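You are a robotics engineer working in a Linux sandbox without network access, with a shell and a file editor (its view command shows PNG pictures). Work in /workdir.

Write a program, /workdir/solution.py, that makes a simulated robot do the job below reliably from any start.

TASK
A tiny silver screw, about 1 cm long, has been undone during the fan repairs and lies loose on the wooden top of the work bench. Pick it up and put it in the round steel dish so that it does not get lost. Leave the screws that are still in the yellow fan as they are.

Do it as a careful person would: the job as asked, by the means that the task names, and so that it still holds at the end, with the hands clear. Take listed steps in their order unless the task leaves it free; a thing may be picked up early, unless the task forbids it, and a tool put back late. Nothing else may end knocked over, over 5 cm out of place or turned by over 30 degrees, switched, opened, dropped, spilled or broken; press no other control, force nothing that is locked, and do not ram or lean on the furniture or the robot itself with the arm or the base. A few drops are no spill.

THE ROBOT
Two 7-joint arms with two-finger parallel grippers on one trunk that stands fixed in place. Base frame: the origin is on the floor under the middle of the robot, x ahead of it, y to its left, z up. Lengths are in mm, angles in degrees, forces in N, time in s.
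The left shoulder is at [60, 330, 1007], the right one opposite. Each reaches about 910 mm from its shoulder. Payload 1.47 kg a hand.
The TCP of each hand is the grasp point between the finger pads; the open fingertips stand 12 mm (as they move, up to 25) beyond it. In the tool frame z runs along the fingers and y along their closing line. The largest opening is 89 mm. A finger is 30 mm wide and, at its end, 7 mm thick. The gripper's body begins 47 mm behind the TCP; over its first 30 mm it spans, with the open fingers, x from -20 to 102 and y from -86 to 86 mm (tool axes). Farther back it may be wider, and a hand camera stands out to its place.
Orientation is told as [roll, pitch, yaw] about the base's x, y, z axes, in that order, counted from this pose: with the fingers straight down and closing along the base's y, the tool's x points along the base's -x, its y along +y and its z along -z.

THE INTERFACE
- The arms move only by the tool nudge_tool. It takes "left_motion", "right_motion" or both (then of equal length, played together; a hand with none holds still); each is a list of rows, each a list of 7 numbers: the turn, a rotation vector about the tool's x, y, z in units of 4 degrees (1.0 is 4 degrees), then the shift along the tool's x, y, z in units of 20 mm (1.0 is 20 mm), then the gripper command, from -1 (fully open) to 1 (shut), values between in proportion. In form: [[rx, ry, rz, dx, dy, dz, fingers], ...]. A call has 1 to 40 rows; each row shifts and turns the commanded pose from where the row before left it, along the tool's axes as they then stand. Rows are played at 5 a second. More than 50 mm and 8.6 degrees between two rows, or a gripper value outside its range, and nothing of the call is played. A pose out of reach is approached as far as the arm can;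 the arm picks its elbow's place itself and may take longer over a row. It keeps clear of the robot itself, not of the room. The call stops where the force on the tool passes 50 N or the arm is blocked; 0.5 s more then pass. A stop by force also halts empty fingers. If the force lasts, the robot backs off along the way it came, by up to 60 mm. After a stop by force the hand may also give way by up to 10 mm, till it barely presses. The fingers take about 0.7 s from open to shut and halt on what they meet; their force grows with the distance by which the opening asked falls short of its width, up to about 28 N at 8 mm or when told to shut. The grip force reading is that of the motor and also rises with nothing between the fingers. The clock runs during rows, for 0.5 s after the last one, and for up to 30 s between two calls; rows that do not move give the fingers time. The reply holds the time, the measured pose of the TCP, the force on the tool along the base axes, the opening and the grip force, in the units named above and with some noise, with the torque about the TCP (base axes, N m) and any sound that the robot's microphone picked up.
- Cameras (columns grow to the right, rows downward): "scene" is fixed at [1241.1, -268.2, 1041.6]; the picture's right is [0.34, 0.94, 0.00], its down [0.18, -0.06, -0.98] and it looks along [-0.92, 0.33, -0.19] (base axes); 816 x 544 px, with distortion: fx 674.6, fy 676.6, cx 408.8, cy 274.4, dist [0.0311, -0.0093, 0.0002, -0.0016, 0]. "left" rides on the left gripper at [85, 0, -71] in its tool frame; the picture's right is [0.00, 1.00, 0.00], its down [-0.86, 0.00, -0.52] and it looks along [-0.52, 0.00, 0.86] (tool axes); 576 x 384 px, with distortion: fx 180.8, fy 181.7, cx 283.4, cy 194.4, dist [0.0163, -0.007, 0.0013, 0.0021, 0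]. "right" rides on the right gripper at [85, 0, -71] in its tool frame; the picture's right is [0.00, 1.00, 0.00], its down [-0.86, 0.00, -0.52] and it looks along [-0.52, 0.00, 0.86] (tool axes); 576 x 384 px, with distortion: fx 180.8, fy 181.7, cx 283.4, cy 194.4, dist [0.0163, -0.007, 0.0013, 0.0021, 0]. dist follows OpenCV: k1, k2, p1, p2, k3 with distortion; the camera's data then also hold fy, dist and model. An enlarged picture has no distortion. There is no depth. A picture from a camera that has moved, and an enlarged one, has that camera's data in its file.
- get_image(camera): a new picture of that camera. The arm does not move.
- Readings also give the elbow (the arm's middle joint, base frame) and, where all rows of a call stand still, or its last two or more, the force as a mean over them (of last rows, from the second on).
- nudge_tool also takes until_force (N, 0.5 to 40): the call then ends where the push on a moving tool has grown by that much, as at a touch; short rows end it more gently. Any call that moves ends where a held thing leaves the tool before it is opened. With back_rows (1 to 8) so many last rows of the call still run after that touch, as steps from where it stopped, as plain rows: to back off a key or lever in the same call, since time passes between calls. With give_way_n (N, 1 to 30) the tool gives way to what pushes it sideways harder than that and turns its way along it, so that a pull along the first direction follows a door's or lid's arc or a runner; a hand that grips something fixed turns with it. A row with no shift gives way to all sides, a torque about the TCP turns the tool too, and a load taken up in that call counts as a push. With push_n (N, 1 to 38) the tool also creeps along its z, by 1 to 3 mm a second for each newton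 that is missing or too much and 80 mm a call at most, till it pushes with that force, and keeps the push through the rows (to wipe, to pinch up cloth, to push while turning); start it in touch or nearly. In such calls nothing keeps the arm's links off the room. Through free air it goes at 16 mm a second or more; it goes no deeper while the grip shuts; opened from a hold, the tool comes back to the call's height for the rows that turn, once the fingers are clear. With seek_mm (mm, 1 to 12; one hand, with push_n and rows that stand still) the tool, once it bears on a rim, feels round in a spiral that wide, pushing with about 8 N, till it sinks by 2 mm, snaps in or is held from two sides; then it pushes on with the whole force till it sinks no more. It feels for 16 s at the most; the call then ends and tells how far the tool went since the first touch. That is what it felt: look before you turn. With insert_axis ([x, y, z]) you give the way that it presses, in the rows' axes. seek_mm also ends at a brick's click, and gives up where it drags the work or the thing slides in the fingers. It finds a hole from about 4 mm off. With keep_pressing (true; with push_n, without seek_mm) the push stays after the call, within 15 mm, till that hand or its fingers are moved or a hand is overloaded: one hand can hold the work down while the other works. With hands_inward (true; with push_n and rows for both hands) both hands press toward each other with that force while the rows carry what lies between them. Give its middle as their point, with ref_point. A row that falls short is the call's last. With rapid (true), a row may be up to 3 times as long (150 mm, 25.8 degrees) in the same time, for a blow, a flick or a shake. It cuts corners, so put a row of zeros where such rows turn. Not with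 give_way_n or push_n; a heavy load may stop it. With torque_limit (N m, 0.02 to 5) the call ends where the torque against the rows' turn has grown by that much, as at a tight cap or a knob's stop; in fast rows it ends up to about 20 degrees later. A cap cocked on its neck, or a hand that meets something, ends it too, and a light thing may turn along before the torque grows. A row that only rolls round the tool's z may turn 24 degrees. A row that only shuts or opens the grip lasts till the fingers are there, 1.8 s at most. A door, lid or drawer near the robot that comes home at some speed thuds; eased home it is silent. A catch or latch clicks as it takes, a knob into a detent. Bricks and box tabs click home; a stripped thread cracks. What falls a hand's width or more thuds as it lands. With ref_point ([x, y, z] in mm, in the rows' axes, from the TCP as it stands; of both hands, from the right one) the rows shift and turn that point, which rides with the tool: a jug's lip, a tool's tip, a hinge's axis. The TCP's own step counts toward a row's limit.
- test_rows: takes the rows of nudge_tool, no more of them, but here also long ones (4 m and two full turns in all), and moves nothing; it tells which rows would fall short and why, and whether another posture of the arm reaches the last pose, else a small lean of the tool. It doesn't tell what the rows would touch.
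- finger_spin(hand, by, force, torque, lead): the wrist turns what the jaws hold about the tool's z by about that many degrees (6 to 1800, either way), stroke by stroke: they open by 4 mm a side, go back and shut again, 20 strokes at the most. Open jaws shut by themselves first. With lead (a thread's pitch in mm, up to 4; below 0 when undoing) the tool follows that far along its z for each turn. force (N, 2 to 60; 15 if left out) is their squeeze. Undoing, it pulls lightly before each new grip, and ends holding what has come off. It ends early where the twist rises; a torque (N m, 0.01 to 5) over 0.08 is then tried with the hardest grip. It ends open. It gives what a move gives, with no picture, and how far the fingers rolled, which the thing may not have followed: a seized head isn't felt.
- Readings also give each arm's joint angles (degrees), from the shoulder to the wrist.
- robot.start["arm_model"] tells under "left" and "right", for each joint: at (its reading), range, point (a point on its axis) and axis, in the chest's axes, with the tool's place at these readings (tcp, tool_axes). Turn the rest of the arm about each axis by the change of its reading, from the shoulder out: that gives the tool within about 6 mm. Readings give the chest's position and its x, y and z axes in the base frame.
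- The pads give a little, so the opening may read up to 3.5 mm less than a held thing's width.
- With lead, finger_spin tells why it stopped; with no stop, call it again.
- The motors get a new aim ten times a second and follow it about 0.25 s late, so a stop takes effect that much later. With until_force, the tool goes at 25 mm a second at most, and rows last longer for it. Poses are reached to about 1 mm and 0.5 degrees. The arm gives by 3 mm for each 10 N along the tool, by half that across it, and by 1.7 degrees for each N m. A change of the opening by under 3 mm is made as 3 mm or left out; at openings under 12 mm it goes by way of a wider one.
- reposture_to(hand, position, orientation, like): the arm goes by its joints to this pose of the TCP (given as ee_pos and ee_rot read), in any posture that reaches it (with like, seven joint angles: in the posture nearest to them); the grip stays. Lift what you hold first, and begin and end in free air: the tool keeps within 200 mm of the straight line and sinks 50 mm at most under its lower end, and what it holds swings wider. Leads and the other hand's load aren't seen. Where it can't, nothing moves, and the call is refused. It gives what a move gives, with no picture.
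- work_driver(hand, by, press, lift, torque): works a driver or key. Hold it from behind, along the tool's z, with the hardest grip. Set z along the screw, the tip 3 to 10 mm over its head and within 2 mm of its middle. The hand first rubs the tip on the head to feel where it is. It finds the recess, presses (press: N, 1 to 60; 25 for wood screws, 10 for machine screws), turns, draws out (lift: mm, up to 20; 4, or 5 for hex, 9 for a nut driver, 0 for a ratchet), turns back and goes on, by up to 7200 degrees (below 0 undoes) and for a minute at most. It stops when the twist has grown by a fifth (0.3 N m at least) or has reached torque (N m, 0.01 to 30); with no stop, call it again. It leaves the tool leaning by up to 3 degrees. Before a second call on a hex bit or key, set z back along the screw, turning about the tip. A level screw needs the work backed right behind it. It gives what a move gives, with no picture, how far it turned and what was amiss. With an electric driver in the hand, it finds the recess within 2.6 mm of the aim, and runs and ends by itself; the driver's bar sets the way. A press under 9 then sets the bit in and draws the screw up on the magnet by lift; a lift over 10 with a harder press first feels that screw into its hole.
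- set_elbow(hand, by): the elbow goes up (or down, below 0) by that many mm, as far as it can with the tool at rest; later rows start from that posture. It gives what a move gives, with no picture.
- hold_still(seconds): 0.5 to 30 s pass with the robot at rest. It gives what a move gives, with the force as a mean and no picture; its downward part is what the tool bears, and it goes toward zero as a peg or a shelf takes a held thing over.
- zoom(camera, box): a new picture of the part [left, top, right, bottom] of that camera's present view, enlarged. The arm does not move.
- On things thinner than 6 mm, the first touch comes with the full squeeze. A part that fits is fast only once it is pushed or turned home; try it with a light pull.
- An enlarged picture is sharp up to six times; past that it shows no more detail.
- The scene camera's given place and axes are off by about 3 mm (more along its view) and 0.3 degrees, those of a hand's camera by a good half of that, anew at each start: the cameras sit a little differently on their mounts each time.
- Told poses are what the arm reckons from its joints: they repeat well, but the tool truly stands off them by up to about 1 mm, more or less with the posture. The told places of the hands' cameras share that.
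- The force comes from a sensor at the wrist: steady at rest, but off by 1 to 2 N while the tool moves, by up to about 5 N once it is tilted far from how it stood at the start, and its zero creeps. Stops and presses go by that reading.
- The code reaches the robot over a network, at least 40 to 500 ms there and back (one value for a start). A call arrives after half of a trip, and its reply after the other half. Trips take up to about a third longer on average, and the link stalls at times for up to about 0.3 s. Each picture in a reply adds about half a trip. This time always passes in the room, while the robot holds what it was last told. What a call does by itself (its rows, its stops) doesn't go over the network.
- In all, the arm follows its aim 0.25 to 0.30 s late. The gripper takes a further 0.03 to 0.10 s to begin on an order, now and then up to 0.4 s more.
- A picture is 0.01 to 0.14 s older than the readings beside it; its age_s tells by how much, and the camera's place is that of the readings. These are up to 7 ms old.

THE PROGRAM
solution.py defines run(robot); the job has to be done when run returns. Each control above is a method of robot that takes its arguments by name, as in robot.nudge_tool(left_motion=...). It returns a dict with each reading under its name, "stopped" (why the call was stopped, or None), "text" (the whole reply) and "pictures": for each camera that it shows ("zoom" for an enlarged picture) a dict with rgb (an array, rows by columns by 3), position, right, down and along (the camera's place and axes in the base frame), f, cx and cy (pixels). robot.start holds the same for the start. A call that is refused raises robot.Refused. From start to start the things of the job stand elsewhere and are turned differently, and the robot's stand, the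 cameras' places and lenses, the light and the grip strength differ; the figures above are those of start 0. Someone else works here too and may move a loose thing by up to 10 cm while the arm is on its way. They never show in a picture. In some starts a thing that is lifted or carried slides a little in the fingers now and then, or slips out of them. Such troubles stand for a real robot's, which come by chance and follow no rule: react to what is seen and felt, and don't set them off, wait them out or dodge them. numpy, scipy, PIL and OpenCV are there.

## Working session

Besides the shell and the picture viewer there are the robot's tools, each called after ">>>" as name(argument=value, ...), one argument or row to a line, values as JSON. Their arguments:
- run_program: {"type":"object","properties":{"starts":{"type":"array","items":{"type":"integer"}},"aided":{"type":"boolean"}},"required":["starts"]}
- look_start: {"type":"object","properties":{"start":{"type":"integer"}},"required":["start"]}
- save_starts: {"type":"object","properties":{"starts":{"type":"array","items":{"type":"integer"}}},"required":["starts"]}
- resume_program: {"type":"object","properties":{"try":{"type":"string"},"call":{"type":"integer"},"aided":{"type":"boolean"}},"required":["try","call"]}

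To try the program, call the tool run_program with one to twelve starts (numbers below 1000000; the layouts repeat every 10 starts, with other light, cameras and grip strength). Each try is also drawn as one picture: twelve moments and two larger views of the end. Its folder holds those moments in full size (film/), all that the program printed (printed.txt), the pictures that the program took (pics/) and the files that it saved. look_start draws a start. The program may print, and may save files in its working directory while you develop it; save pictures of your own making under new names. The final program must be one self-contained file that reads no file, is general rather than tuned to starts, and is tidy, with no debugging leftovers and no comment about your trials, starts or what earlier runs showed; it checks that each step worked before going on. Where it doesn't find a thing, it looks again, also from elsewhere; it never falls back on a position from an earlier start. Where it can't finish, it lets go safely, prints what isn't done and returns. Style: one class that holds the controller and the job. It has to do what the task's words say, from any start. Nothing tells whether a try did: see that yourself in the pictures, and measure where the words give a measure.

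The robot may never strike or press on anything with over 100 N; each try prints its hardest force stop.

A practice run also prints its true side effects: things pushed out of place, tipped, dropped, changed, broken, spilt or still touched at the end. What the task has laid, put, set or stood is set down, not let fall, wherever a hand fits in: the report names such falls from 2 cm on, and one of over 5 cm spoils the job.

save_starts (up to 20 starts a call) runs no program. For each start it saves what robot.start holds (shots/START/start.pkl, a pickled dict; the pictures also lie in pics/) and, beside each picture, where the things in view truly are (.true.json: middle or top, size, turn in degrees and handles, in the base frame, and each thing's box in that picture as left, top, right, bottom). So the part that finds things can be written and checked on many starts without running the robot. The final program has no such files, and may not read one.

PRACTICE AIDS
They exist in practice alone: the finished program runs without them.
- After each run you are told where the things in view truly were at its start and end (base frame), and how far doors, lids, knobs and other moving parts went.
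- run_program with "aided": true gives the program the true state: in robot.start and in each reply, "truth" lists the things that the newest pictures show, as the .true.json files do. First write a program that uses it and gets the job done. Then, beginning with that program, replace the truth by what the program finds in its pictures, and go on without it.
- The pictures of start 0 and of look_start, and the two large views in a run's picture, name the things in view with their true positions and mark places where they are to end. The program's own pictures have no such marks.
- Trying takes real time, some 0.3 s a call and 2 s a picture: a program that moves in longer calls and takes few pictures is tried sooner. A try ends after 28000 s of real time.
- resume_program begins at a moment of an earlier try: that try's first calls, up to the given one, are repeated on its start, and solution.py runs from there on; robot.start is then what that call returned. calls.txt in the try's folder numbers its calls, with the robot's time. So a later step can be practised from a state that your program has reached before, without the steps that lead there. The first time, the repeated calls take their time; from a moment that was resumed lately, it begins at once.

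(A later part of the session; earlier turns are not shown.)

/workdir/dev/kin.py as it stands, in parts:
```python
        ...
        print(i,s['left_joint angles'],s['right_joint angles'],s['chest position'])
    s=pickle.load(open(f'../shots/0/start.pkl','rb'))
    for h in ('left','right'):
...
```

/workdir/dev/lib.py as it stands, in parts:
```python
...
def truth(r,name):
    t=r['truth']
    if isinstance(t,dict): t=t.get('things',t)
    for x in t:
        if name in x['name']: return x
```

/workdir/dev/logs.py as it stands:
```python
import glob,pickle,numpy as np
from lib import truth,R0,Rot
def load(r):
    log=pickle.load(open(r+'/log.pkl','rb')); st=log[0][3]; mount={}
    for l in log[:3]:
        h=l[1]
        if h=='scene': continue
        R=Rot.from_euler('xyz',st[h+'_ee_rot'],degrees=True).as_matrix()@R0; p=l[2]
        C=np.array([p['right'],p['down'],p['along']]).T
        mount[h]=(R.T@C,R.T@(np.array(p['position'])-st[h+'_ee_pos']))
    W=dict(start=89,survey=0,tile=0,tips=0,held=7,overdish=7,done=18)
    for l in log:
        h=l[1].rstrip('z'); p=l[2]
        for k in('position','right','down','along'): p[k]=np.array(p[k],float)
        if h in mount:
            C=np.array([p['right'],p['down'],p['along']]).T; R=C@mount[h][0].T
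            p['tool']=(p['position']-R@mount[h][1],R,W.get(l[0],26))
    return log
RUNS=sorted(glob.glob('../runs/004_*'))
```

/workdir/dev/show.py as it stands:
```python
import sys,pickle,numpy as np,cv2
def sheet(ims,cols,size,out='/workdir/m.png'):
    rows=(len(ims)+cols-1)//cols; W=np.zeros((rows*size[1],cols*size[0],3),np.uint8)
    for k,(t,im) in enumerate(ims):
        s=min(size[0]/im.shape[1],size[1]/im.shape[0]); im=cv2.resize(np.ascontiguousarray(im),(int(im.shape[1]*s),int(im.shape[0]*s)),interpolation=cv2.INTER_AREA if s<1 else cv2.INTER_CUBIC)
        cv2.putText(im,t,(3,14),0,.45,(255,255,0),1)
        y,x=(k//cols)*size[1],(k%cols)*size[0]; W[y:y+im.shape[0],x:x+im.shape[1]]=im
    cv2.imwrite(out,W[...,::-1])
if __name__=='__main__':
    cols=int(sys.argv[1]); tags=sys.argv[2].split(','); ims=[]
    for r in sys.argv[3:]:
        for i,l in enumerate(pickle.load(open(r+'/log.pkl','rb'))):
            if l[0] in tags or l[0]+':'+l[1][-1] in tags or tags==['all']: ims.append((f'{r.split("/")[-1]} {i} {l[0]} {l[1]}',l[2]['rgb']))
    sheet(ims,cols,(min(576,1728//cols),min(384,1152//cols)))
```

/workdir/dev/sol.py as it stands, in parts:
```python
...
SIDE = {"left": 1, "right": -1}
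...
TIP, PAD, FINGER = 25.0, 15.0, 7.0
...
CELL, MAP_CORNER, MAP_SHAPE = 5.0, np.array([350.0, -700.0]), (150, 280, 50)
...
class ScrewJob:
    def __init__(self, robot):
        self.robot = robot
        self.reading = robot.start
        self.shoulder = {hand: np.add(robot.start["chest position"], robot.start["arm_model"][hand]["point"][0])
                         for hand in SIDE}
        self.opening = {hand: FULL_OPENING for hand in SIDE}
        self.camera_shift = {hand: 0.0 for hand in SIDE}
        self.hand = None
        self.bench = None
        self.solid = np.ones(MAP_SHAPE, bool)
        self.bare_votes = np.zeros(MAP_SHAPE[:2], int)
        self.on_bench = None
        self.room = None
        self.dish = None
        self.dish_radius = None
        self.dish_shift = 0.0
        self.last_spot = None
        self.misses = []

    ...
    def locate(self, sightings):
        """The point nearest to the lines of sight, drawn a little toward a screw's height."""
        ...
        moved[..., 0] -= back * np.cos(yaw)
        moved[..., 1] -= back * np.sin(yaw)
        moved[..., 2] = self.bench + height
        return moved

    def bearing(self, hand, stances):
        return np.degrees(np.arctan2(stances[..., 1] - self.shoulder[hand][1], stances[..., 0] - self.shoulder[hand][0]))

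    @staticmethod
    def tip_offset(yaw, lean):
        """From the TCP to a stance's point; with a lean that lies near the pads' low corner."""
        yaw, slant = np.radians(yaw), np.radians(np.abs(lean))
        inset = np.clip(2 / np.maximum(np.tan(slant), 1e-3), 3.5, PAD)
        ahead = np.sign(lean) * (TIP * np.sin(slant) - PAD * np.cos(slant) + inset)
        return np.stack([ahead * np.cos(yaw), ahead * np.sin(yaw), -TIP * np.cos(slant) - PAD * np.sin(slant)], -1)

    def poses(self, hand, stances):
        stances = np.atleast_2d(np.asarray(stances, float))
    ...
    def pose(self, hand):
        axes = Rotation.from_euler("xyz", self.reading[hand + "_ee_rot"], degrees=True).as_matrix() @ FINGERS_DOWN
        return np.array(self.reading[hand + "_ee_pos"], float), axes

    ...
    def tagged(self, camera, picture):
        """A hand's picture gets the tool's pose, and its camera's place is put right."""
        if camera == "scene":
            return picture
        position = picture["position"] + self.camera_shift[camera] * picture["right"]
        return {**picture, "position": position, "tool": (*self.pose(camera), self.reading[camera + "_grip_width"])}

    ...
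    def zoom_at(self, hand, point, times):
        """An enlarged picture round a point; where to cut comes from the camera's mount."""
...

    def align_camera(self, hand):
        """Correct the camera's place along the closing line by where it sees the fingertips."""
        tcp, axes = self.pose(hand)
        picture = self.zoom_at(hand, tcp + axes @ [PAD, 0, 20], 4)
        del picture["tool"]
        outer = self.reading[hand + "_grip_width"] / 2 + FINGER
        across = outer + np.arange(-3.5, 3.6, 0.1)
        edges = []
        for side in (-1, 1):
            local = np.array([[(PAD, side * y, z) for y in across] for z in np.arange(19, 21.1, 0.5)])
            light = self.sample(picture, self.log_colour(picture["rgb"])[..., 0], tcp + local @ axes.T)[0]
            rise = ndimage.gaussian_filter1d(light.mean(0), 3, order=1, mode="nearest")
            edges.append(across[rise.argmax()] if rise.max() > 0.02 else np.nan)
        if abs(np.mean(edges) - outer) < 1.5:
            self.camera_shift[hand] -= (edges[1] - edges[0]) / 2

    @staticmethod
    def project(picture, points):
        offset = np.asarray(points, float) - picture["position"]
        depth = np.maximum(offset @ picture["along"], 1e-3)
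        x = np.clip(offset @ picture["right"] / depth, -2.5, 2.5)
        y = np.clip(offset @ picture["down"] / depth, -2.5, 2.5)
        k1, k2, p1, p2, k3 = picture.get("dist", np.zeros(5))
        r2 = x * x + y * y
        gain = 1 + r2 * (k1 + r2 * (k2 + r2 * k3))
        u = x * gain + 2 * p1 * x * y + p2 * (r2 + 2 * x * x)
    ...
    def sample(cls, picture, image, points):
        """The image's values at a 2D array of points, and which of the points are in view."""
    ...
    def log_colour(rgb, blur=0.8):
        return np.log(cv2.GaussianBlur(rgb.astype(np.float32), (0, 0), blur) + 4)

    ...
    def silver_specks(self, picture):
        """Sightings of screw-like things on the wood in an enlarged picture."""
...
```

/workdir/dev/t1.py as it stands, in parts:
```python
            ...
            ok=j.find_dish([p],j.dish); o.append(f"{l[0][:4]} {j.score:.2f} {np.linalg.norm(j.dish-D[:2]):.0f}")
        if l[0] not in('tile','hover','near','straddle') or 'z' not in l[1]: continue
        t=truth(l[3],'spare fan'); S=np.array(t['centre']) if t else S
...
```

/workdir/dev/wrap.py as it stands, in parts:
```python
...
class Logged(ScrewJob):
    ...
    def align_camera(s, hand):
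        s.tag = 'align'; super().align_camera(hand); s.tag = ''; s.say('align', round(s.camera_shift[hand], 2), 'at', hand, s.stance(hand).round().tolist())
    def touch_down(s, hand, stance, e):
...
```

>>> run_program(
  starts=[20,21],
  aided=true,
)

```text
start 20: the program ran to its end; ended at 65 s after 53 calls; force stops 0; side effects: none; picture: runs/005_start20/film.png
truly, at the start (base frame, mm): spare fan screw 1 middle [776.0, -65.0, 765.0], turned 127.0 degrees; screw dish middle [668.0, 88.0, 772.0], turned 23.0 degrees
truly, at the end (base frame, mm): spare fan screw 1 middle [666.0, 88.0, 769.0], turned 102.0 degrees; screw dish middle [668.0, 88.0, 772.0], turned 23.0 degrees; tester screwdriver middle [901.0, 266.0, 768.0], turned -3.0 degrees; desk fan switch middle [976.0, 97.0, 905.0], slid to 0.0 (shut 0.0, open 12.0); desk fan motor cage middle [985.0, 74.0, 843.0], turned 7.0 degrees; desk fan impeller middle [984.0, 84.0, 797.0], turned to -0.0 degrees (shut 0.0, open 360.0); desk fan middle [984.0, 84.0, 776.0], turned 7.0 degrees; tool drawer middle [721.0, 350.0, 644.0], slid to 0.0 (shut 0.0, open 320.0); paint brush middle [890.0, 374.0, 768.0], turned 12.0 degrees
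truly, parts that move: tool drawer slides from 0 (shut) to 320 (open) mm: 0 at the start, 0 to 0 on the way, 0 at the end; spares drawer slides from 0 (shut) to 320 (open) mm: 0 at the start, 0 to 0 on the way, 0 at the end; desk fan switch slides from 0 (shut) to 12 (open) mm: 0 at the start, 0 to 0 on the way, 0 at the end; desk fan impeller turns from 0 (shut) to 360 (open) degrees: -0 at the start, -0 to -0 on the way, -0 at the end
9 bench 757.0 dish [666.  88.] 48
9 scan scene [([771.0, -65.0], 216), ([771.0, -65.0], 216), ([771.0, -65.0], 216), ([771.0, -65.0], 216)]
9 scan left [([779.0, -74.0], 176), ([780.0, -74.0], 183)]
9 scan right [([780.0, -64.0], 180), ([780.0, -64.0], 179)]
36 align 0.7 at right [753.0, -62.0, 826.0, 325.0, 15.0]
36 close ([779.2, -65.9], None, 216)
40 close ([781.8, -66.7], None, 216)
44 touch 3.0 [774.3, -64.4, 760.0, 325.2, 20.0]
46 close ([779.3, -66.0], None, 216)
48 grasp True 7.2
56 touch 8.3 [666.3, 88.0, 768.3, 325.0, 9.8]
62 in dish True [664.  88.]
The screw is in the dish.

start 21: the program ran to its end; ended at 56 s after 59 calls; force stops 0; side effects: none; picture: runs/005_start21/film.png
truly, at the start (base frame, mm): spare fan screw 1 middle [828.0, -109.0, 765.0], turned -3.0 degrees; screw dish middle [659.0, 184.0, 772.0], turned 118.0 degrees
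truly, at the end (base frame, mm): spare fan screw 1 middle [659.0, 185.0, 773.0], turned 25.0 degrees; screw dish middle [659.0, 184.0, 772.0], turned 118.0 degrees; tester screwdriver middle [920.0, 218.0, 768.0], turned -4.0 degrees; desk fan screw 1 middle [917.0, 102.0, 792.0], turned 6.0 degrees; tool drawer middle [741.0, 305.0, 644.0], slid to 0.0 (shut 0.0, open 320.0); desk fan switch middle [992.0, 47.0, 905.0], slid to 0.0 (shut 0.0, open 12.0); desk fan screw 4 middle [931.0, -49.0, 792.0], turned 6.0 degrees; paint brush middle [911.0, 327.0, 768.0], turned 11.0 degrees; desk fan motor cage middle [1001.0, 25.0, 843.0], turned 6.0 degrees; desk fan impeller middle [1000.0, 34.0, 797.0], turned to -0.0 degrees (shut 0.0, open 360.0); desk fan middle [1000.0, 34.0, 776.0], turned 6.0 degrees
truly, parts that move: tool drawer slides from 0 (shut) to 320 (open) mm: 0 at the start, 0 to 0 on the way, 0 at the end; desk fan impeller turns from 0 (shut) to 360 (open) degrees: -0 at the start, -0 to -0 on the way, -0 at the end; desk fan switch slides from 0 (shut) to 12 (open) mm: 0 at the start, 0 to 0 on the way, 0 at the end; spares drawer slides from 0 (shut) to 320 (open) mm: 0 at the start, 0 to 0 on the way, 0 at the end
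8 bench 758.0 dish [662. 188.] 48
8 scan scene [([829.0, -101.0], 216), ([829.0, -101.0], 216)]
8 scan left [([834.0, -115.0], 138), ([834.0, -115.0], 145)]
8 scan right []
28 align 0.0 at right [801.0, -119.0, 827.0, 195.0, -25.0]
28 close ([824.0, -112.7], None, 215)
30 align 0.0 at right [796.0, -130.0, 829.0, 195.0, -25.0]
30 close ([824.5, -112.4], None, 211)
33 close ([823.8, -112.7], None, 213)
36 touch 2.2 [821.8, -114.1, 760.2, 195.1, -24.9]
37 close ([823.8, -112.8], None, 203)
39 grasp True 6.7
49 touch 6.8 [658.3, 181.4, 767.0, 195.1, -20.0]
54 in dish True [658. 182.]
The screw is in the dish.
```

```bash
cd /workdir/dev; cat > t4.py <<'E'
from logs import *
from sol import *
from show import sheet
import sol
J=ScrewJob
class F:
    start=pickle.load(open('../shots/0/start.pkl','rb'))
def cal(p):
    tcp,axes,w=p['tool']; q={k:v for k,v in p.items() if k!='tool'}; L=J.log_colour(p['rgb'])[...,0]
    def edge(starts,way):
        s=np.arange(-8,8.01,.1); local=np.array(starts)[:,None]+s[:,None]*way
        light=J.sample(q,L,tcp+local@axes.T)[0].mean(0)
        rise=ndimage.gaussian_filter1d(light,3,order=1,mode='nearest'); rise[np.abs(s)>(7 if way[2] else 3.5)]=0
        return s[rise.argmax()],rise.max()
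    e=[edge([(15,sg*(w/2+7),z) for z in np.arange(18,20.1,.5)],np.array([0,sg,0.])) for sg in(-1,1)]
    dy=(e[1][0]-e[0][0])/2
    t=[edge([(15,dy+sg*(w/2+y),25) for y in np.arange(3.5,5.6,.5)],np.array([0,0,1.])) for sg in(-1,1)]
    return dy,(t[0][0]+t[1][0])/2,e,t
items=[]
for r in RUNS:
    log=load(r); S=np.array(truth(log[0][3],'spare fan')['centre'])
    items.append((r,S,[l[2] for l in log if l[0] in('hover','near','straddle') and 'z' in l[1]]))
for r,S in(('../runs/005_start20',[776,-65,765]),('../runs/005_start21',[828,-109,765])):
    log=pickle.load(open(r+'/log.pkl','rb')); items.append((r,np.array(S),[l[2] for l in log if l[0]=='close'][-3:]))
for r,S,pics in items:
    j=J(F); j.bench=760.; j.on_bench=np.ones(MAP_SHAPE[:2],bool)
    dy,dz,e,t=cal(pics[1]); out=[]
    for k in(0,1):
        ss=[]
        for p in pics:
            A=p['tool'][1]; q=dict(p); q['position']=p['position']-k*(A@(np.array([0,dy,0])+dz*.589*np.array([.808,0,.589])))
            ss+=j.silver_specks(q)[:1]
        if len(ss)<3: break
        P=j.locate(ss); f=np.cross(A[:,1],[0,0,1]); d=P-S
        out.append(np.array([d@f,d@A[:,1],P[2]-760]).round(1))
    print(r[-7:],round(dy,2),round(dz,2),np.round(e,2).ravel(),np.round(t,2).ravel(),*out)
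E
python3 t4.py
```

```text
_start0 -1.4 -2.9 [ 1.3   0.16 -1.5   0.15] [-2.9   0.12 -2.9   0.12] [ 1.8 -0.8  7.1] [0.4 0.6 6.1]
_start1 0.25 -5.5 [-0.9   0.05 -0.4   0.07] [-5.5   0.05 -5.5   0.08]
start14 -1.05 -1.35 [ 1.    0.16 -1.1   0.14] [-1.4   0.12 -1.3   0.1 ] [ 1.7 -0.6  5.9] [1.3 0.5 5.1]
_start2 0.85 -5.95 [-1.    0.06  0.7   0.05] [-6.    0.09 -5.9   0.08] [3.5 0.6 8.4] [ 0.4 -0.2  6.7]
_start3 -1.15 -1.4 [ 1.3   0.14 -1.    0.08] [-1.5  0.1 -1.3  0.1] [ 1.3 -1.3  6.9] [ 0.5 -0.1  6.5]
_start5 1.15 -2.55 [-1.    0.17  1.3   0.12] [-2.5   0.13 -2.6   0.08] [1.9 2.3 8.7] [0.5 1.2 8. ]
_start6 0.45 -1.15 [-0.3   0.13  0.6   0.06] [-1.1   0.08 -1.2   0.06] [1.8 0.7 6.1] [1.2 0.2 5.7]
_start7 0.75 -0.15 [-0.4   0.12  1.1   0.08] [-0.1   0.09 -0.2   0.08] [-0.9 -0.4  6.8] [-1.  -1.2  6.7]
_start8 0.85 0.45 [-0.3   0.12  1.4   0.09] [0.5  0.09 0.4  0.06] [-1.3  0.5  7.8] [-1.1 -0.4  8. ]
_start9 2.2 -4.0 [-2.6   0.15  1.8   0.13] [-4.   0.1 -4.   0.1] [3.7 2.  6.5] [ 1.6 -0.2  5.4]
start20 -0.3 -1.5 [1.   0.16 0.4  0.13] [-1.5   0.12 -1.5   0.09] [-2.  -0.1  8. ] [-2.6  0.2  7.3]
start21 0.95 -6.5 [-1.8   0.02  0.1   0.04] [-6.5   0.06 -6.5   0.09] [4.6 1.1 7.1] [0.8 0.2 6.7]
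```

```bash
cd /workdir; python3 - <<'E'
s=open('dev/sol.py').read()
a=s.index('    def align_camera'); b=s.index('    @staticmethod\n    def project')
s=s[:a]+'''    def align_camera(self, hand):
        """Correct the camera's place by where it sees the ends and the backs of the dark fingertips."""
        tcp, axes = self.pose(hand)
        picture = self.zoom_at(hand, tcp + axes @ [PAD, 0, TIP], 4)
        half = picture.pop("tool")[2] / 2
        light = self.log_colour(picture["rgb"])[..., 0]

        def edge(starts, way, span):
            steps = np.arange(-span, span + 0.01, 0.1)
            points = tcp + (np.array(starts)[:, None] + np.outer(steps, way)) @ axes.T
            profile = self.sample(picture, light, points)[0].mean(0)
            rise = ndimage.gaussian_filter1d(np.minimum(profile, profile[0] + 0.7), 3, order=1, mode="nearest")
            return steps[rise.argmax()] if rise.max() > 0.02 else np.nan

        ends = [edge([(PAD, side * (half + y), TIP) for y in (3.5, 4, 4.5)], (0, 0, 1), 10) for side in (-1, 1)]
        if not abs(ends[1] - ends[0]) < 1.5:
            return
        backs = [edge([(PAD, side * (half + FINGER), TIP + np.mean(ends) - z) for z in (2, 3, 4, 5)], (0, side, 0), 4)
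                 for side in (-1, 1)]
        if abs(np.mean(backs)) < 1.5:
            error = np.array([0, (backs[1] - backs[0]) / 2, np.mean(ends)])
            way = [PAD, 0, TIP] - (picture["position"] - tcp) @ axes
            self.camera_shift[hand] -= error - way * (way @ error) / (way @ way)

'''+s[b:]
s=s.replace('''self.camera_shift = {hand: 0.0 for hand in SIDE}''','''self.camera_shift = {hand: np.zeros(3) for hand in SIDE}''')
s=s.replace('''        position = picture["position"] + self.camera_shift[camera] * picture["right"]
        return {**picture, "position": position, "tool": (*self.pose(camera), self.reading[camera + "_grip_width"])}''','''        tcp, axes = self.pose(camera)
        return {**picture, "position": picture["position"] + axes @ self.camera_shift[camera],
                "tool": (tcp, axes, self.reading[camera + "_grip_width"])}''')
open('dev/sol.py','w').write(s)
w=open('dev/wrap.py').read().replace("round(s.camera_shift[hand], 2)","s.camera_shift[hand].round(1)")
open('dev/wrap.py','w').write(w)
E
cat dev/sol.py dev/wrap.py > solution.py; python3 -c "import solution"
```

```text
(no output)
```

>>> run_program(
  starts=[1,14,22,23,25,26,27,28,29],
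  aided=true,
)

```text
start 1: the program ran to its end; ended at 69 s after 56 calls; force stops 0; side effects: none; picture: runs/006_start1/film.png
truly, at the start (base frame, mm): spare fan screw 1 middle [828.0, -109.0, 765.0], turned -3.0 degrees; screw dish middle [659.0, 184.0, 772.0], turned 118.0 degrees; tool drawer middle [741.0, 305.0, 644.0], slid to 0.0 (shut 0.0, open 320.0)
truly, at the end (base frame, mm): spare fan screw 1 middle [653.0, 183.0, 773.0], turned 11.0 degrees; screw dish middle [659.0, 184.0, 772.0], turned 118.0 degrees; desk fan screw 1 middle [917.0, 102.0, 792.0], turned 6.0 degrees; tester screwdriver middle [920.0, 218.0, 768.0], turned -4.0 degrees; tool drawer middle [741.0, 305.0, 644.0], slid to 0.0 (shut 0.0, open 320.0); desk fan switch middle [992.0, 47.0, 905.0], slid to 0.0 (shut 0.0, open 12.0); desk fan screw 4 middle [931.0, -49.0, 792.0], turned 6.0 degrees; paint brush middle [911.0, 327.0, 768.0], turned 11.0 degrees; desk fan motor cage middle [1001.0, 25.0, 843.0], turned 6.0 degrees; desk fan impeller middle [1000.0, 34.0, 797.0], turned to -0.0 degrees (shut 0.0, open 360.0); desk fan middle [1000.0, 34.0, 776.0], turned 6.0 degrees
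truly, parts that move: tool drawer slides from 0 (shut) to 320 (open) mm: 0 at the start, 0 to 0 on the way, 0 at the end; desk fan switch slides from 0 (shut) to 12 (open) mm: 0 at the start, 0 to 0 on the way, 0 at the end; desk fan impeller turns from 0 (shut) to 360 (open) degrees: -0 at the start, -0 to -0 on the way, -0 at the end; spares drawer slides from 0 (shut) to 320 (open) mm: 0 at the start, 0 to 0 on the way, 0 at the end
13 bench 762.0 dish [654. 184.] 48
13 scan scene [([822.0, -97.0], 171), ([822.0, -97.0], 163)]
13 scan left [([821.0, -108.0], 150), ([821.0, -108.0], 159)]
13 scan right [([828.0, -112.0], 157)]
37 align [ 2.6 -0.1  1.8] at right [798.0, -118.0, 832.0, 205.0, -25.0]
37 close ([827.6, -109.1], None, 216)
40 align [2.5 0.2 1.8] at right [803.0, -131.0, 833.0, 205.0, -25.0]
40 close ([827.4, -109.0], None, 216)
43 close ([827.7, -108.9], None, 216)
48 touch -2.2 [826.9, -110.8, 759.8, 205.0, -24.8]
49 close ([826.7, -109.8], None, 214)
52 grasp True 7.2
61 touch 8.1 [654.0, 183.8, 767.9, 195.1, -20.0]
66 in dish True [658. 184.]
The screw is in the dish.

start 14: the program ran to its end; ended at 62 s after 53 calls; force stops 0; side effects: none; picture: runs/006_start14/film.png
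truly, at the start (base frame, mm): spare fan screw 1 middle [705.0, -258.0, 765.0], turned 105.0 degrees; screw dish middle [674.0, 20.0, 772.0], turned 100.0 degrees
truly, at the end (base frame, mm): spare fan screw 1 middle [668.0, 17.0, 773.0], turned 127.0 degrees; screw dish middle [674.0, 20.0, 772.0], turned 100.0 degrees; desk fan switch middle [936.0, -22.0, 905.0], slid to 0.0 (shut 0.0, open 12.0); tester screwdriver middle [875.0, 154.0, 768.0], turned -8.0 degrees; desk fan screw 4 middle [869.0, -114.0, 792.0], turned 2.0 degrees; desk fan motor cage middle [943.0, -45.0, 843.0], turned 2.0 degrees; desk fan impeller middle [943.0, -36.0, 797.0], turned to -0.0 degrees (shut 0.0, open 360.0); desk fan middle [943.0, -36.0, 776.0], turned 2.0 degrees; paint brush middle [873.0, 262.0, 768.0], turned 7.0 degrees; tool drawer middle [702.0, 252.0, 644.0], slid to 0.0 (shut 0.0, open 320.0)
truly, parts that move: tool drawer slides from 0 (shut) to 320 (open) mm: 0 at the start, 0 to 0 on the way, 0 at the end; spares drawer slides from 0 (shut) to 320 (open) mm: 0 at the start, 0 to 0 on the way, 0 at the end; desk fan impeller turns from 0 (shut) to 360 (open) degrees: -0 at the start, -0 to -0 on the way, -0 at the end; desk fan switch slides from 0 (shut) to 12 (open) mm: 0 at the start, 0 to 0 on the way, 0 at the end
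8 bench 760.0 dish [670.  18.] 50
8 scan scene [([699.0, -259.0], 216), ([699.0, -259.0], 216)]
8 scan left [([706.0, -264.0], 197), ([470.0, 282.0], 152), ([470.0, 282.0], 141)]
8 scan right [([707.0, -260.0], 204)]
33 align [0.9 1.1 0.7] at right [699.0, -258.0, 830.0, 325.0, 0.0]
33 close ([706.0, -258.1], None, 216)
37 close ([706.5, -258.1], None, 216)
42 touch 0.5 [706.1, -258.0, 760.5, 325.0, -0.0]
43 close ([705.6, -257.8], None, 216)
45 grasp True 6.8
54 touch 7.0 [670.7, 19.0, 767.5, 324.9, -0.1]
60 in dish True [672.  20.]
The screw is in the dish.

start 22: the program ran to its end; ended at 57 s after 71 calls; force stops 0; side effects: none; picture: runs/006_start22/film.png
truly, at the start (base frame, mm): spare fan screw 1 middle [588.0, 38.0, 765.0], turned -101.0 degrees; screw dish middle [693.0, -88.0, 772.0], turned 139.0 degrees; spares drawer middle [733.0, -382.0, 644.0], slid to 0.0 (shut 0.0, open 320.0)
truly, at the end (base frame, mm): spare fan screw 1 middle [694.0, -92.0, 772.0], turned 96.0 degrees; screw dish middle [693.0, -88.0, 772.0], turned 139.0 degrees; desk fan screw 1 middle [887.0, -11.0, 792.0], turned 0.0 degrees; desk fan switch middle [957.0, -72.0, 905.0], slid to 0.0 (shut 0.0, open 12.0); desk fan motor cage middle [963.0, -96.0, 843.0], turned 0.0 degrees; desk fan impeller middle [963.0, -86.0, 797.0], turned to -0.0 degrees (shut 0.0, open 360.0); tester screwdriver middle [901.0, 105.0, 768.0], turned -10.0 degrees; desk fan middle [963.0, -86.0, 776.0], turned 0.0 degrees; desk fan cord middle [944.0, -365.0, 784.0]; paint brush middle [902.0, 213.0, 768.0], turned 5.0 degrees; tool drawer middle [732.0, 208.0, 644.0], slid to 0.0 (shut 0.0, open 320.0); desk fan plug middle [953.0, -368.0, 767.0], turned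 100.0 degrees
truly, parts that move: spares drawer slides from 0 (shut) to 320 (open) mm: 0 at the start, 0 to 0 on the way, 0 at the end; tool drawer slides from 0 (shut) to 320 (open) mm: 0 at the start, 0 to 0 on the way, 0 at the end; desk fan switch slides from 0 (shut) to 12 (open) mm: 0 at the start, 0 to 0 on the way, 0 at the end; desk fan impeller turns from 0 (shut) to 360 (open) degrees: -0 at the start, -0 to -0 on the way, -0 at the end
8 bench 763.0 dish [688. -88.] 50
8 scan scene [([583.0, 30.0], 216), ([583.0, 30.0], 216)]
8 scan left [([588.0, 38.0], 216), ([588.0, 38.0], 216)]
8 scan right [([589.0, 39.0], 216)]
22 align [ 3.6 -0.4  2.5] at right [582.0, 31.0, 832.0, 325.0, -0.0]
22 close ([585.8, 37.5], None, 216)
25 close None
25 MISS line 149 [586.0, 37.0, 768.0]
25 grasp False 25.9
29 scan right [([553.0, 101.0], 216)]
34 align [ 3.6 -0.7  2.6] at right [553.0, 101.0, 832.0, 255.0, 0.0]
34 close ([552.0, 102.3], None, 216)
36 close ([551.8, 102.7], None, 216)
40 touch -3.3 [552.9, 101.7, 759.7, 254.8, 0.1]
41 close ([553.0, 100.3], None, 145)
44 grasp True 1.9
51 touch 9.4 [694.6, -87.5, 769.1, 254.9, 0.3]
56 in dish True [692. -84.]
The screw is in the dish.

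start 23: the program ran to its end; ended at 61 s after 80 calls; force stops 0; side effects: none; picture: runs/006_start23/film.png
truly, at the start (base frame, mm): spare fan screw 1 middle [663.0, 7.0, 765.0], turned 77.0 degrees; screw dish middle [680.0, 280.0, 772.0], turned 173.0 degrees
truly, at the end (base frame, mm): spare fan screw 1 middle [677.0, 283.0, 769.0], turned 79.0 degrees; screw dish middle [681.0, 280.0, 772.0], turned 173.0 degrees; paint brush middle [896.0, 225.0, 768.0], turned 8.0 degrees; dust cloth middle [882.0, 402.0, 761.0], its own corners [[768.0, 492.0, 761.0], [789.0, 297.0, 761.0], [986.0, 317.0, 761.0], [965.0, 511.0, 761.0]], 100% lying open; tester screwdriver middle [899.0, 117.0, 768.0], turned -7.0 degrees; desk fan screw 1 middle [889.0, 1.0, 792.0], turned 3.0 degrees
truly, parts that move: tool drawer slides from 0 (shut) to 320 (open) mm: 0 at the start, 0 to 0 on the way, 0 at the end; desk fan switch slides from 0 (shut) to 12 (open) mm: 0 at the start, 0 to 0 on the way, 0 at the end; desk fan impeller turns from 0 (shut) to 360 (open) degrees: -0 at the start, -0 to -0 on the way, -0 at the end; spares drawer slides from 0 (shut) to 320 (open) mm: 0 at the start, 0 to 0 on the way, 0 at the end; spray bottle trigger turns from 0 (shut) to 20 (open) degrees: -0 at the start, -0 to -0 on the way, -0 at the end
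7 bench 759.0 dish [676. 276.] 48
7 scan scene [([662.0, 33.0], 216), ([662.0, 33.0], 216), ([662.0, 33.0], 216)]
7 scan left [([666.0, 5.0], 211), ([960.0, 107.0], 85)]
7 scan right [([666.0, 8.0], 198)]
22 align [0.2 1.  0.1] at left [662.0, 32.0, 829.0, 35.0, 0.0]
22 close ([663.9, 6.9], None, 216)
23 align [0.  0.4 0. ] at left [663.0, 6.0, 829.0, 35.0, -0.0]
23 close ([664.0, 6.4], None, 216)
26 close None
26 MISS line 149 [664.0, 6.0, 764.0]
26 grasp False 25.9
30 scan left [([723.0, -34.0], 144), ([723.0, -34.0], 135)]
36 align [0.1 0.9 0. ] at left [716.0, -9.0, 829.0, 135.0, -20.0]
36 close ([723.9, -34.6], None, 142)
38 close ([723.9, -35.5], None, 113)
42 touch 0.2 [723.2, -33.3, 759.2, 135.2, -20.0]
43 close ([724.5, -36.0], None, 118)
44 grasp True 6.8
54 touch 12.0 [682.8, 279.2, 771.2, 135.0, -0.4]
59 in dish True [682. 280.]
The screw is in the dish.

start 25: the program ran to its end; ended at 65 s after 73 calls; force stops 0; side effects: none; picture: runs/006_start25/film.png
truly, at the start (base frame, mm): spare fan screw 1 middle [641.0, -302.0, 765.0], turned -90.0 degrees; screw dish middle [628.0, 169.0, 772.0], turned -79.0 degrees
truly, at the end (base frame, mm): spare fan screw 1 middle [634.0, 175.0, 772.0], turned 46.0 degrees; screw dish middle [628.0, 169.0, 772.0], turned -79.0 degrees; tool drawer middle [775.0, 207.0, 644.0], slid to 0.0 (shut 0.0, open 320.0); tester screwdriver middle [947.0, 109.0, 768.0], turned -8.0 degrees; desk fan screw 1 middle [937.0, -7.0, 792.0], turned 2.0 degrees; paint brush middle [945.0, 217.0, 768.0], turned 7.0 degrees
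truly, parts that move: tool drawer slides from 0 (shut) to 320 (open) mm: 0 at the start, 0 to 0 on the way, 0 at the end; spares drawer slides from 0 (shut) to 320 (open) mm: 0 at the start, 0 to 0 on the way, 0 at the end; desk fan impeller turns from 0 (shut) to 360 (open) degrees: -0 at the start, -0 to -0 on the way, -0 at the end; desk fan switch slides from 0 (shut) to 12 (open) mm: 0 at the start, 0 to 0 on the way, 0 at the end
8 bench 764.0 dish [624. 168.] 48
8 scan scene [([639.0, -308.0], 216), ([639.0, -308.0], 216)]
8 scan left []
8 scan right [([644.0, -303.0], 180)]
24 align [ 2.3 -1.5  1.6] at right [638.0, -308.0, 833.0, 325.0, -0.0]
24 close ([640.5, -301.9], None, 201)
27 close None
27 MISS line 149 [640.0, -302.0, 769.0]
27 grasp False 25.9
31 scan right [([659.0, -218.0], 181)]
36 align [ 2.9 -0.9  2.1] at right [659.0, -218.0, 833.0, 255.0, 0.0]
36 close ([659.9, -213.4], None, 167)
39 close ([660.2, -212.5], None, 163)
43 touch -4.2 [661.0, -214.0, 759.8, 254.9, -0.2]
44 close ([660.1, -215.6], None, 169)
47 grasp True 1.9
58 touch 6.8 [630.2, 172.1, 766.7, 185.1, -15.0]
63 in dish True [628. 172.]
The screw is in the dish.

start 26: the program ran to its end; ended at 68 s after 51 calls; force stops 0; side effects: none; picture: runs/006_start26/film.png
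truly, at the start (base frame, mm): spare fan screw 1 middle [528.0, 32.0, 765.0], turned -147.0 degrees; screw dish middle [643.0, 237.0, 772.0], turned 170.0 degrees
truly, at the end (base frame, mm): spare fan screw 1 middle [643.0, 237.0, 773.0], turned -123.0 degrees; screw dish middle [643.0, 237.0, 772.0], turned 170.0 degrees; tester screwdriver middle [893.0, 221.0, 768.0], turned -4.0 degrees; paint brush middle [883.0, 329.0, 768.0], turned 11.0 degrees; desk fan switch middle [968.0, 51.0, 905.0], slid to 0.0 (shut 0.0, open 12.0); dust cloth middle [857.0, 504.0, 761.0], its own corners [[738.0, 587.0, 761.0], [771.0, 393.0, 761.0], [967.0, 426.0, 761.0], [934.0, 619.0, 761.0]], 100% lying open; desk fan motor cage middle [976.0, 28.0, 843.0], turned 6.0 degrees; desk fan impeller middle [975.0, 37.0, 797.0], turned to -0.0 degrees (shut 0.0, open 360.0); desk fan screw 4 middle [908.0, -47.0, 792.0], turned 6.0 degrees; desk fan middle [975.0, 37.0, 776.0], turned 6.0 degrees
truly, parts that move: tool drawer slides from 0 (shut) to 320 (open) mm: 0 at the start, 0 to 0 on the way, 0 at the end; spares drawer slides from 0 (shut) to 320 (open) mm: 0 at the start, 0 to 0 on the way, 0 at the end; desk fan switch slides from 0 (shut) to 12 (open) mm: 0 at the start, 0 to 0 on the way, 0 at the end; desk fan impeller turns from 0 (shut) to 360 (open) degrees: -0 at the start, -0 to -0 on the way, -0 at the end
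9 bench 758.0 dish [642. 238.] 48
9 scan scene []
9 scan left [([530.0, 29.0], 216)]
9 scan right [([530.0, 37.0], 212)]
36 align [0.8 0.4 0.6] at left [530.0, 27.0, 828.0, 35.0, -0.0]
36 close ([528.9, 31.0], None, 216)
41 close ([529.1, 30.9], None, 216)
45 touch 1.2 [528.8, 31.0, 759.2, 34.8, -0.1]
47 close ([528.7, 30.7], None, 216)
49 grasp True 6.7
58 touch 6.9 [643.9, 236.3, 766.1, 35.0, -0.1]
64 in dish True [642. 236.]
The screw is in the dish.

start 27: the program ran to its end; ended at 48 s after 53 calls; force stops 0; side effects: none; picture: runs/006_start27/film.png
truly, at the start (base frame, mm): spare fan screw 1 middle [621.0, 71.0, 765.0], turned 72.0 degrees; screw dish middle [663.0, 258.0, 772.0], turned -69.0 degrees
truly, at the end (base frame, mm): spare fan screw 1 middle [663.0, 252.0, 769.0], turned 51.0 degrees; screw dish middle [664.0, 258.0, 772.0], turned -69.0 degrees; tester screwdriver middle [940.0, 113.0, 768.0], turned -9.0 degrees; paint brush middle [939.0, 222.0, 768.0], turned 6.0 degrees; dust cloth middle [929.0, 399.0, 761.0], its own corners [[817.0, 491.0, 761.0], [834.0, 295.0, 761.0], [1031.0, 311.0, 761.0], [1015.0, 506.0, 761.0]], 100% lying open; desk fan screw 1 middle [928.0, -3.0, 792.0], turned 1.0 degrees
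truly, parts that move: tool drawer slides from 0 (shut) to 320 (open) mm: 0 at the start, 0 to 0 on the way, 0 at the end; desk fan switch slides from 0 (shut) to 12 (open) mm: 0 at the start, 0 to 0 on the way, 0 at the end; desk fan impeller turns from 0 (shut) to 360 (open) degrees: -0 at the start, -0 to -0 on the way, -0 at the end
8 bench 761.0 dish [660. 254.] 48
8 scan scene [([616.0, 74.0], 210), ([616.0, 74.0], 210)]
8 scan left [([621.0, 67.0], 189), ([621.0, 67.0], 192), ([621.0, 67.0], 192), ([621.0, 67.0], 191), ([621.0, 67.0], 191), ([621.0, 67.0], 195), ([621.0, 67.0], 195)]
8 scan right [([623.0, 70.0], 207)]
24 align [0. 0. 0.] at left [617.0, 74.0, 831.0, 35.0, 0.0]
24 close ([621.3, 67.8], None, 205)
27 close ([621.9, 68.3], None, 204)
31 touch -0.5 [620.0, 68.2, 760.5, 35.3, 0.3]
32 close ([623.1, 68.4], None, 204)
34 grasp True 7.0
41 touch 7.1 [662.1, 251.4, 767.6, 35.0, -0.1]
46 in dish True [662. 254.]
The screw is in the dish.

start 28: the program ran to its end; ended at 49 s after 53 calls; force stops 0; side effects: none; picture: runs/006_start28/film.png
truly, at the start (base frame, mm): spare fan screw 1 middle [502.0, -177.0, 765.0], turned -37.0 degrees; screw dish middle [656.0, -36.0, 772.0], turned 0.0 degrees
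truly, at the end (base frame, mm): spare fan screw 1 middle [653.0, -35.0, 773.0], turned -20.0 degrees; screw dish middle [656.0, -36.0, 772.0], turned 0.0 degrees; tester screwdriver middle [898.0, 97.0, 768.0], turned -14.0 degrees; desk fan motor cage middle [947.0, -107.0, 843.0], turned -4.0 degrees; desk fan impeller middle [948.0, -98.0, 797.0], turned to -0.0 degrees (shut 0.0, open 360.0); desk fan middle [948.0, -98.0, 776.0], turned -4.0 degrees; paint brush middle [907.0, 205.0, 768.0], turned 1.0 degrees
truly, parts that move: tool drawer slides from 0 (shut) to 320 (open) mm: 0 at the start, 0 to 0 on the way, 0 at the end; spares drawer slides from 0 (shut) to 320 (open) mm: 0 at the start, 0 to 0 on the way, 0 at the end; desk fan switch slides from 0 (shut) to 12 (open) mm: 0 at the start, 0 to 0 on the way, 0 at the end; desk fan impeller turns from 0 (shut) to 360 (open) degrees: -0 at the start, -0 to -0 on the way, -0 at the end
8 bench 758.0 dish [656. -38.] 50
8 scan scene []
8 scan left []
8 scan right [([505.0, -179.0], 216)]
25 align [ 1.5 -0.4  1.1] at left [504.0, -179.0, 830.0, 35.0, -0.0]
25 close ([503.5, -177.7], None, 216)
28 close ([505.0, -178.0], None, 216)
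31 touch 2.2 [502.0, -177.5, 760.2, 35.2, -0.0]
32 close ([503.8, -177.9], None, 216)
34 grasp True 6.8
42 touch 6.8 [654.3, -36.6, 767.0, 35.0, -0.2]
47 in dish True [654. -36.]
The screw is in the dish.

start 29: the program ran to its end; ended at 61 s after 55 calls; force stops 0; side effects: none; picture: runs/006_start29/film.png
truly, at the start (base frame, mm): spare fan screw 1 middle [640.0, -177.0, 765.0], turned -133.0 degrees; screw dish middle [588.0, -93.0, 772.0], turned -112.0 degrees
truly, at the end (base frame, mm): spare fan screw 1 middle [584.0, -92.0, 773.0], turned -119.0 degrees; screw dish middle [588.0, -93.0, 772.0], turned -112.0 degrees; desk fan switch middle [924.0, -103.0, 905.0], slid to 0.0 (shut 0.0, open 12.0); desk fan motor cage middle [927.0, -126.0, 843.0], turned -6.0 degrees; tester screwdriver middle [886.0, 79.0, 768.0], turned -16.0 degrees; desk fan impeller middle [928.0, -117.0, 797.0], turned to -0.0 degrees (shut 0.0, open 360.0); desk fan middle [928.0, -117.0, 776.0], turned -6.0 degrees; tool drawer middle [728.0, 199.0, 644.0], slid to 0.0 (shut 0.0, open 320.0); desk fan cord middle [881.0, -392.0, 784.0]
truly, parts that move: tool drawer slides from 0 (shut) to 320 (open) mm: 0 at the start, 0 to 0 on the way, 0 at the end; desk fan switch slides from 0 (shut) to 12 (open) mm: 0 at the start, 0 to 0 on the way, 0 at the end; spares drawer slides from 0 (shut) to 320 (open) mm: 0 at the start, 0 to 0 on the way, 0 at the end; desk fan impeller turns from 0 (shut) to 360 (open) degrees: -0 at the start, -0 to -0 on the way, -0 at the end
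9 bench 761.0 dish [588. -92.] 48
9 scan scene [([637.0, -177.0], 216), ([636.0, -177.0], 216)]
9 scan left [([642.0, -179.0], 164), ([642.0, -179.0], 183)]
9 scan right [([644.0, -179.0], 191)]
32 align [2.5 0.3 1.8] at right [637.0, -177.0, 831.0, 325.0, 0.0]
32 close ([639.6, -177.7], None, 216)
36 close ([639.4, -177.3], None, 215)
40 touch -1.7 [640.3, -177.1, 759.3, 325.0, -0.1]
42 close ([640.5, -178.0], None, 211)
43 grasp True 6.7
52 touch 7.2 [585.0, -91.7, 766.5, 325.0, -0.0]
58 in dish True [586. -92.]
The screw is in the dish.
```

```bash
cd /workdir; cat > dev/v.py <<'E'
import sys,pickle
from show import sheet
ims=[]
for a in sys.argv[3:]:
    r,*n=a.split(':')
    L=[(f'{r[-8:]} {i} {l[0]} {l[1]}',l[2]['rgb']) for i,l in enumerate(pickle.load(open(f'/workdir/runs/{r}/log.pkl','rb'))) if l[0] in sys.argv[2].split(',') and 'z' in l[1]]
    ims+=L[int(n[0]):] if n else L
c=int(sys.argv[1]); sheet(ims,c,(1728//c,1152//c))
E
cd dev; python3 v.py 4 close,align 006_start22:-4 006_start23:-4 006_start25:-4 006_start27:-4
```

```text
(no output)
```

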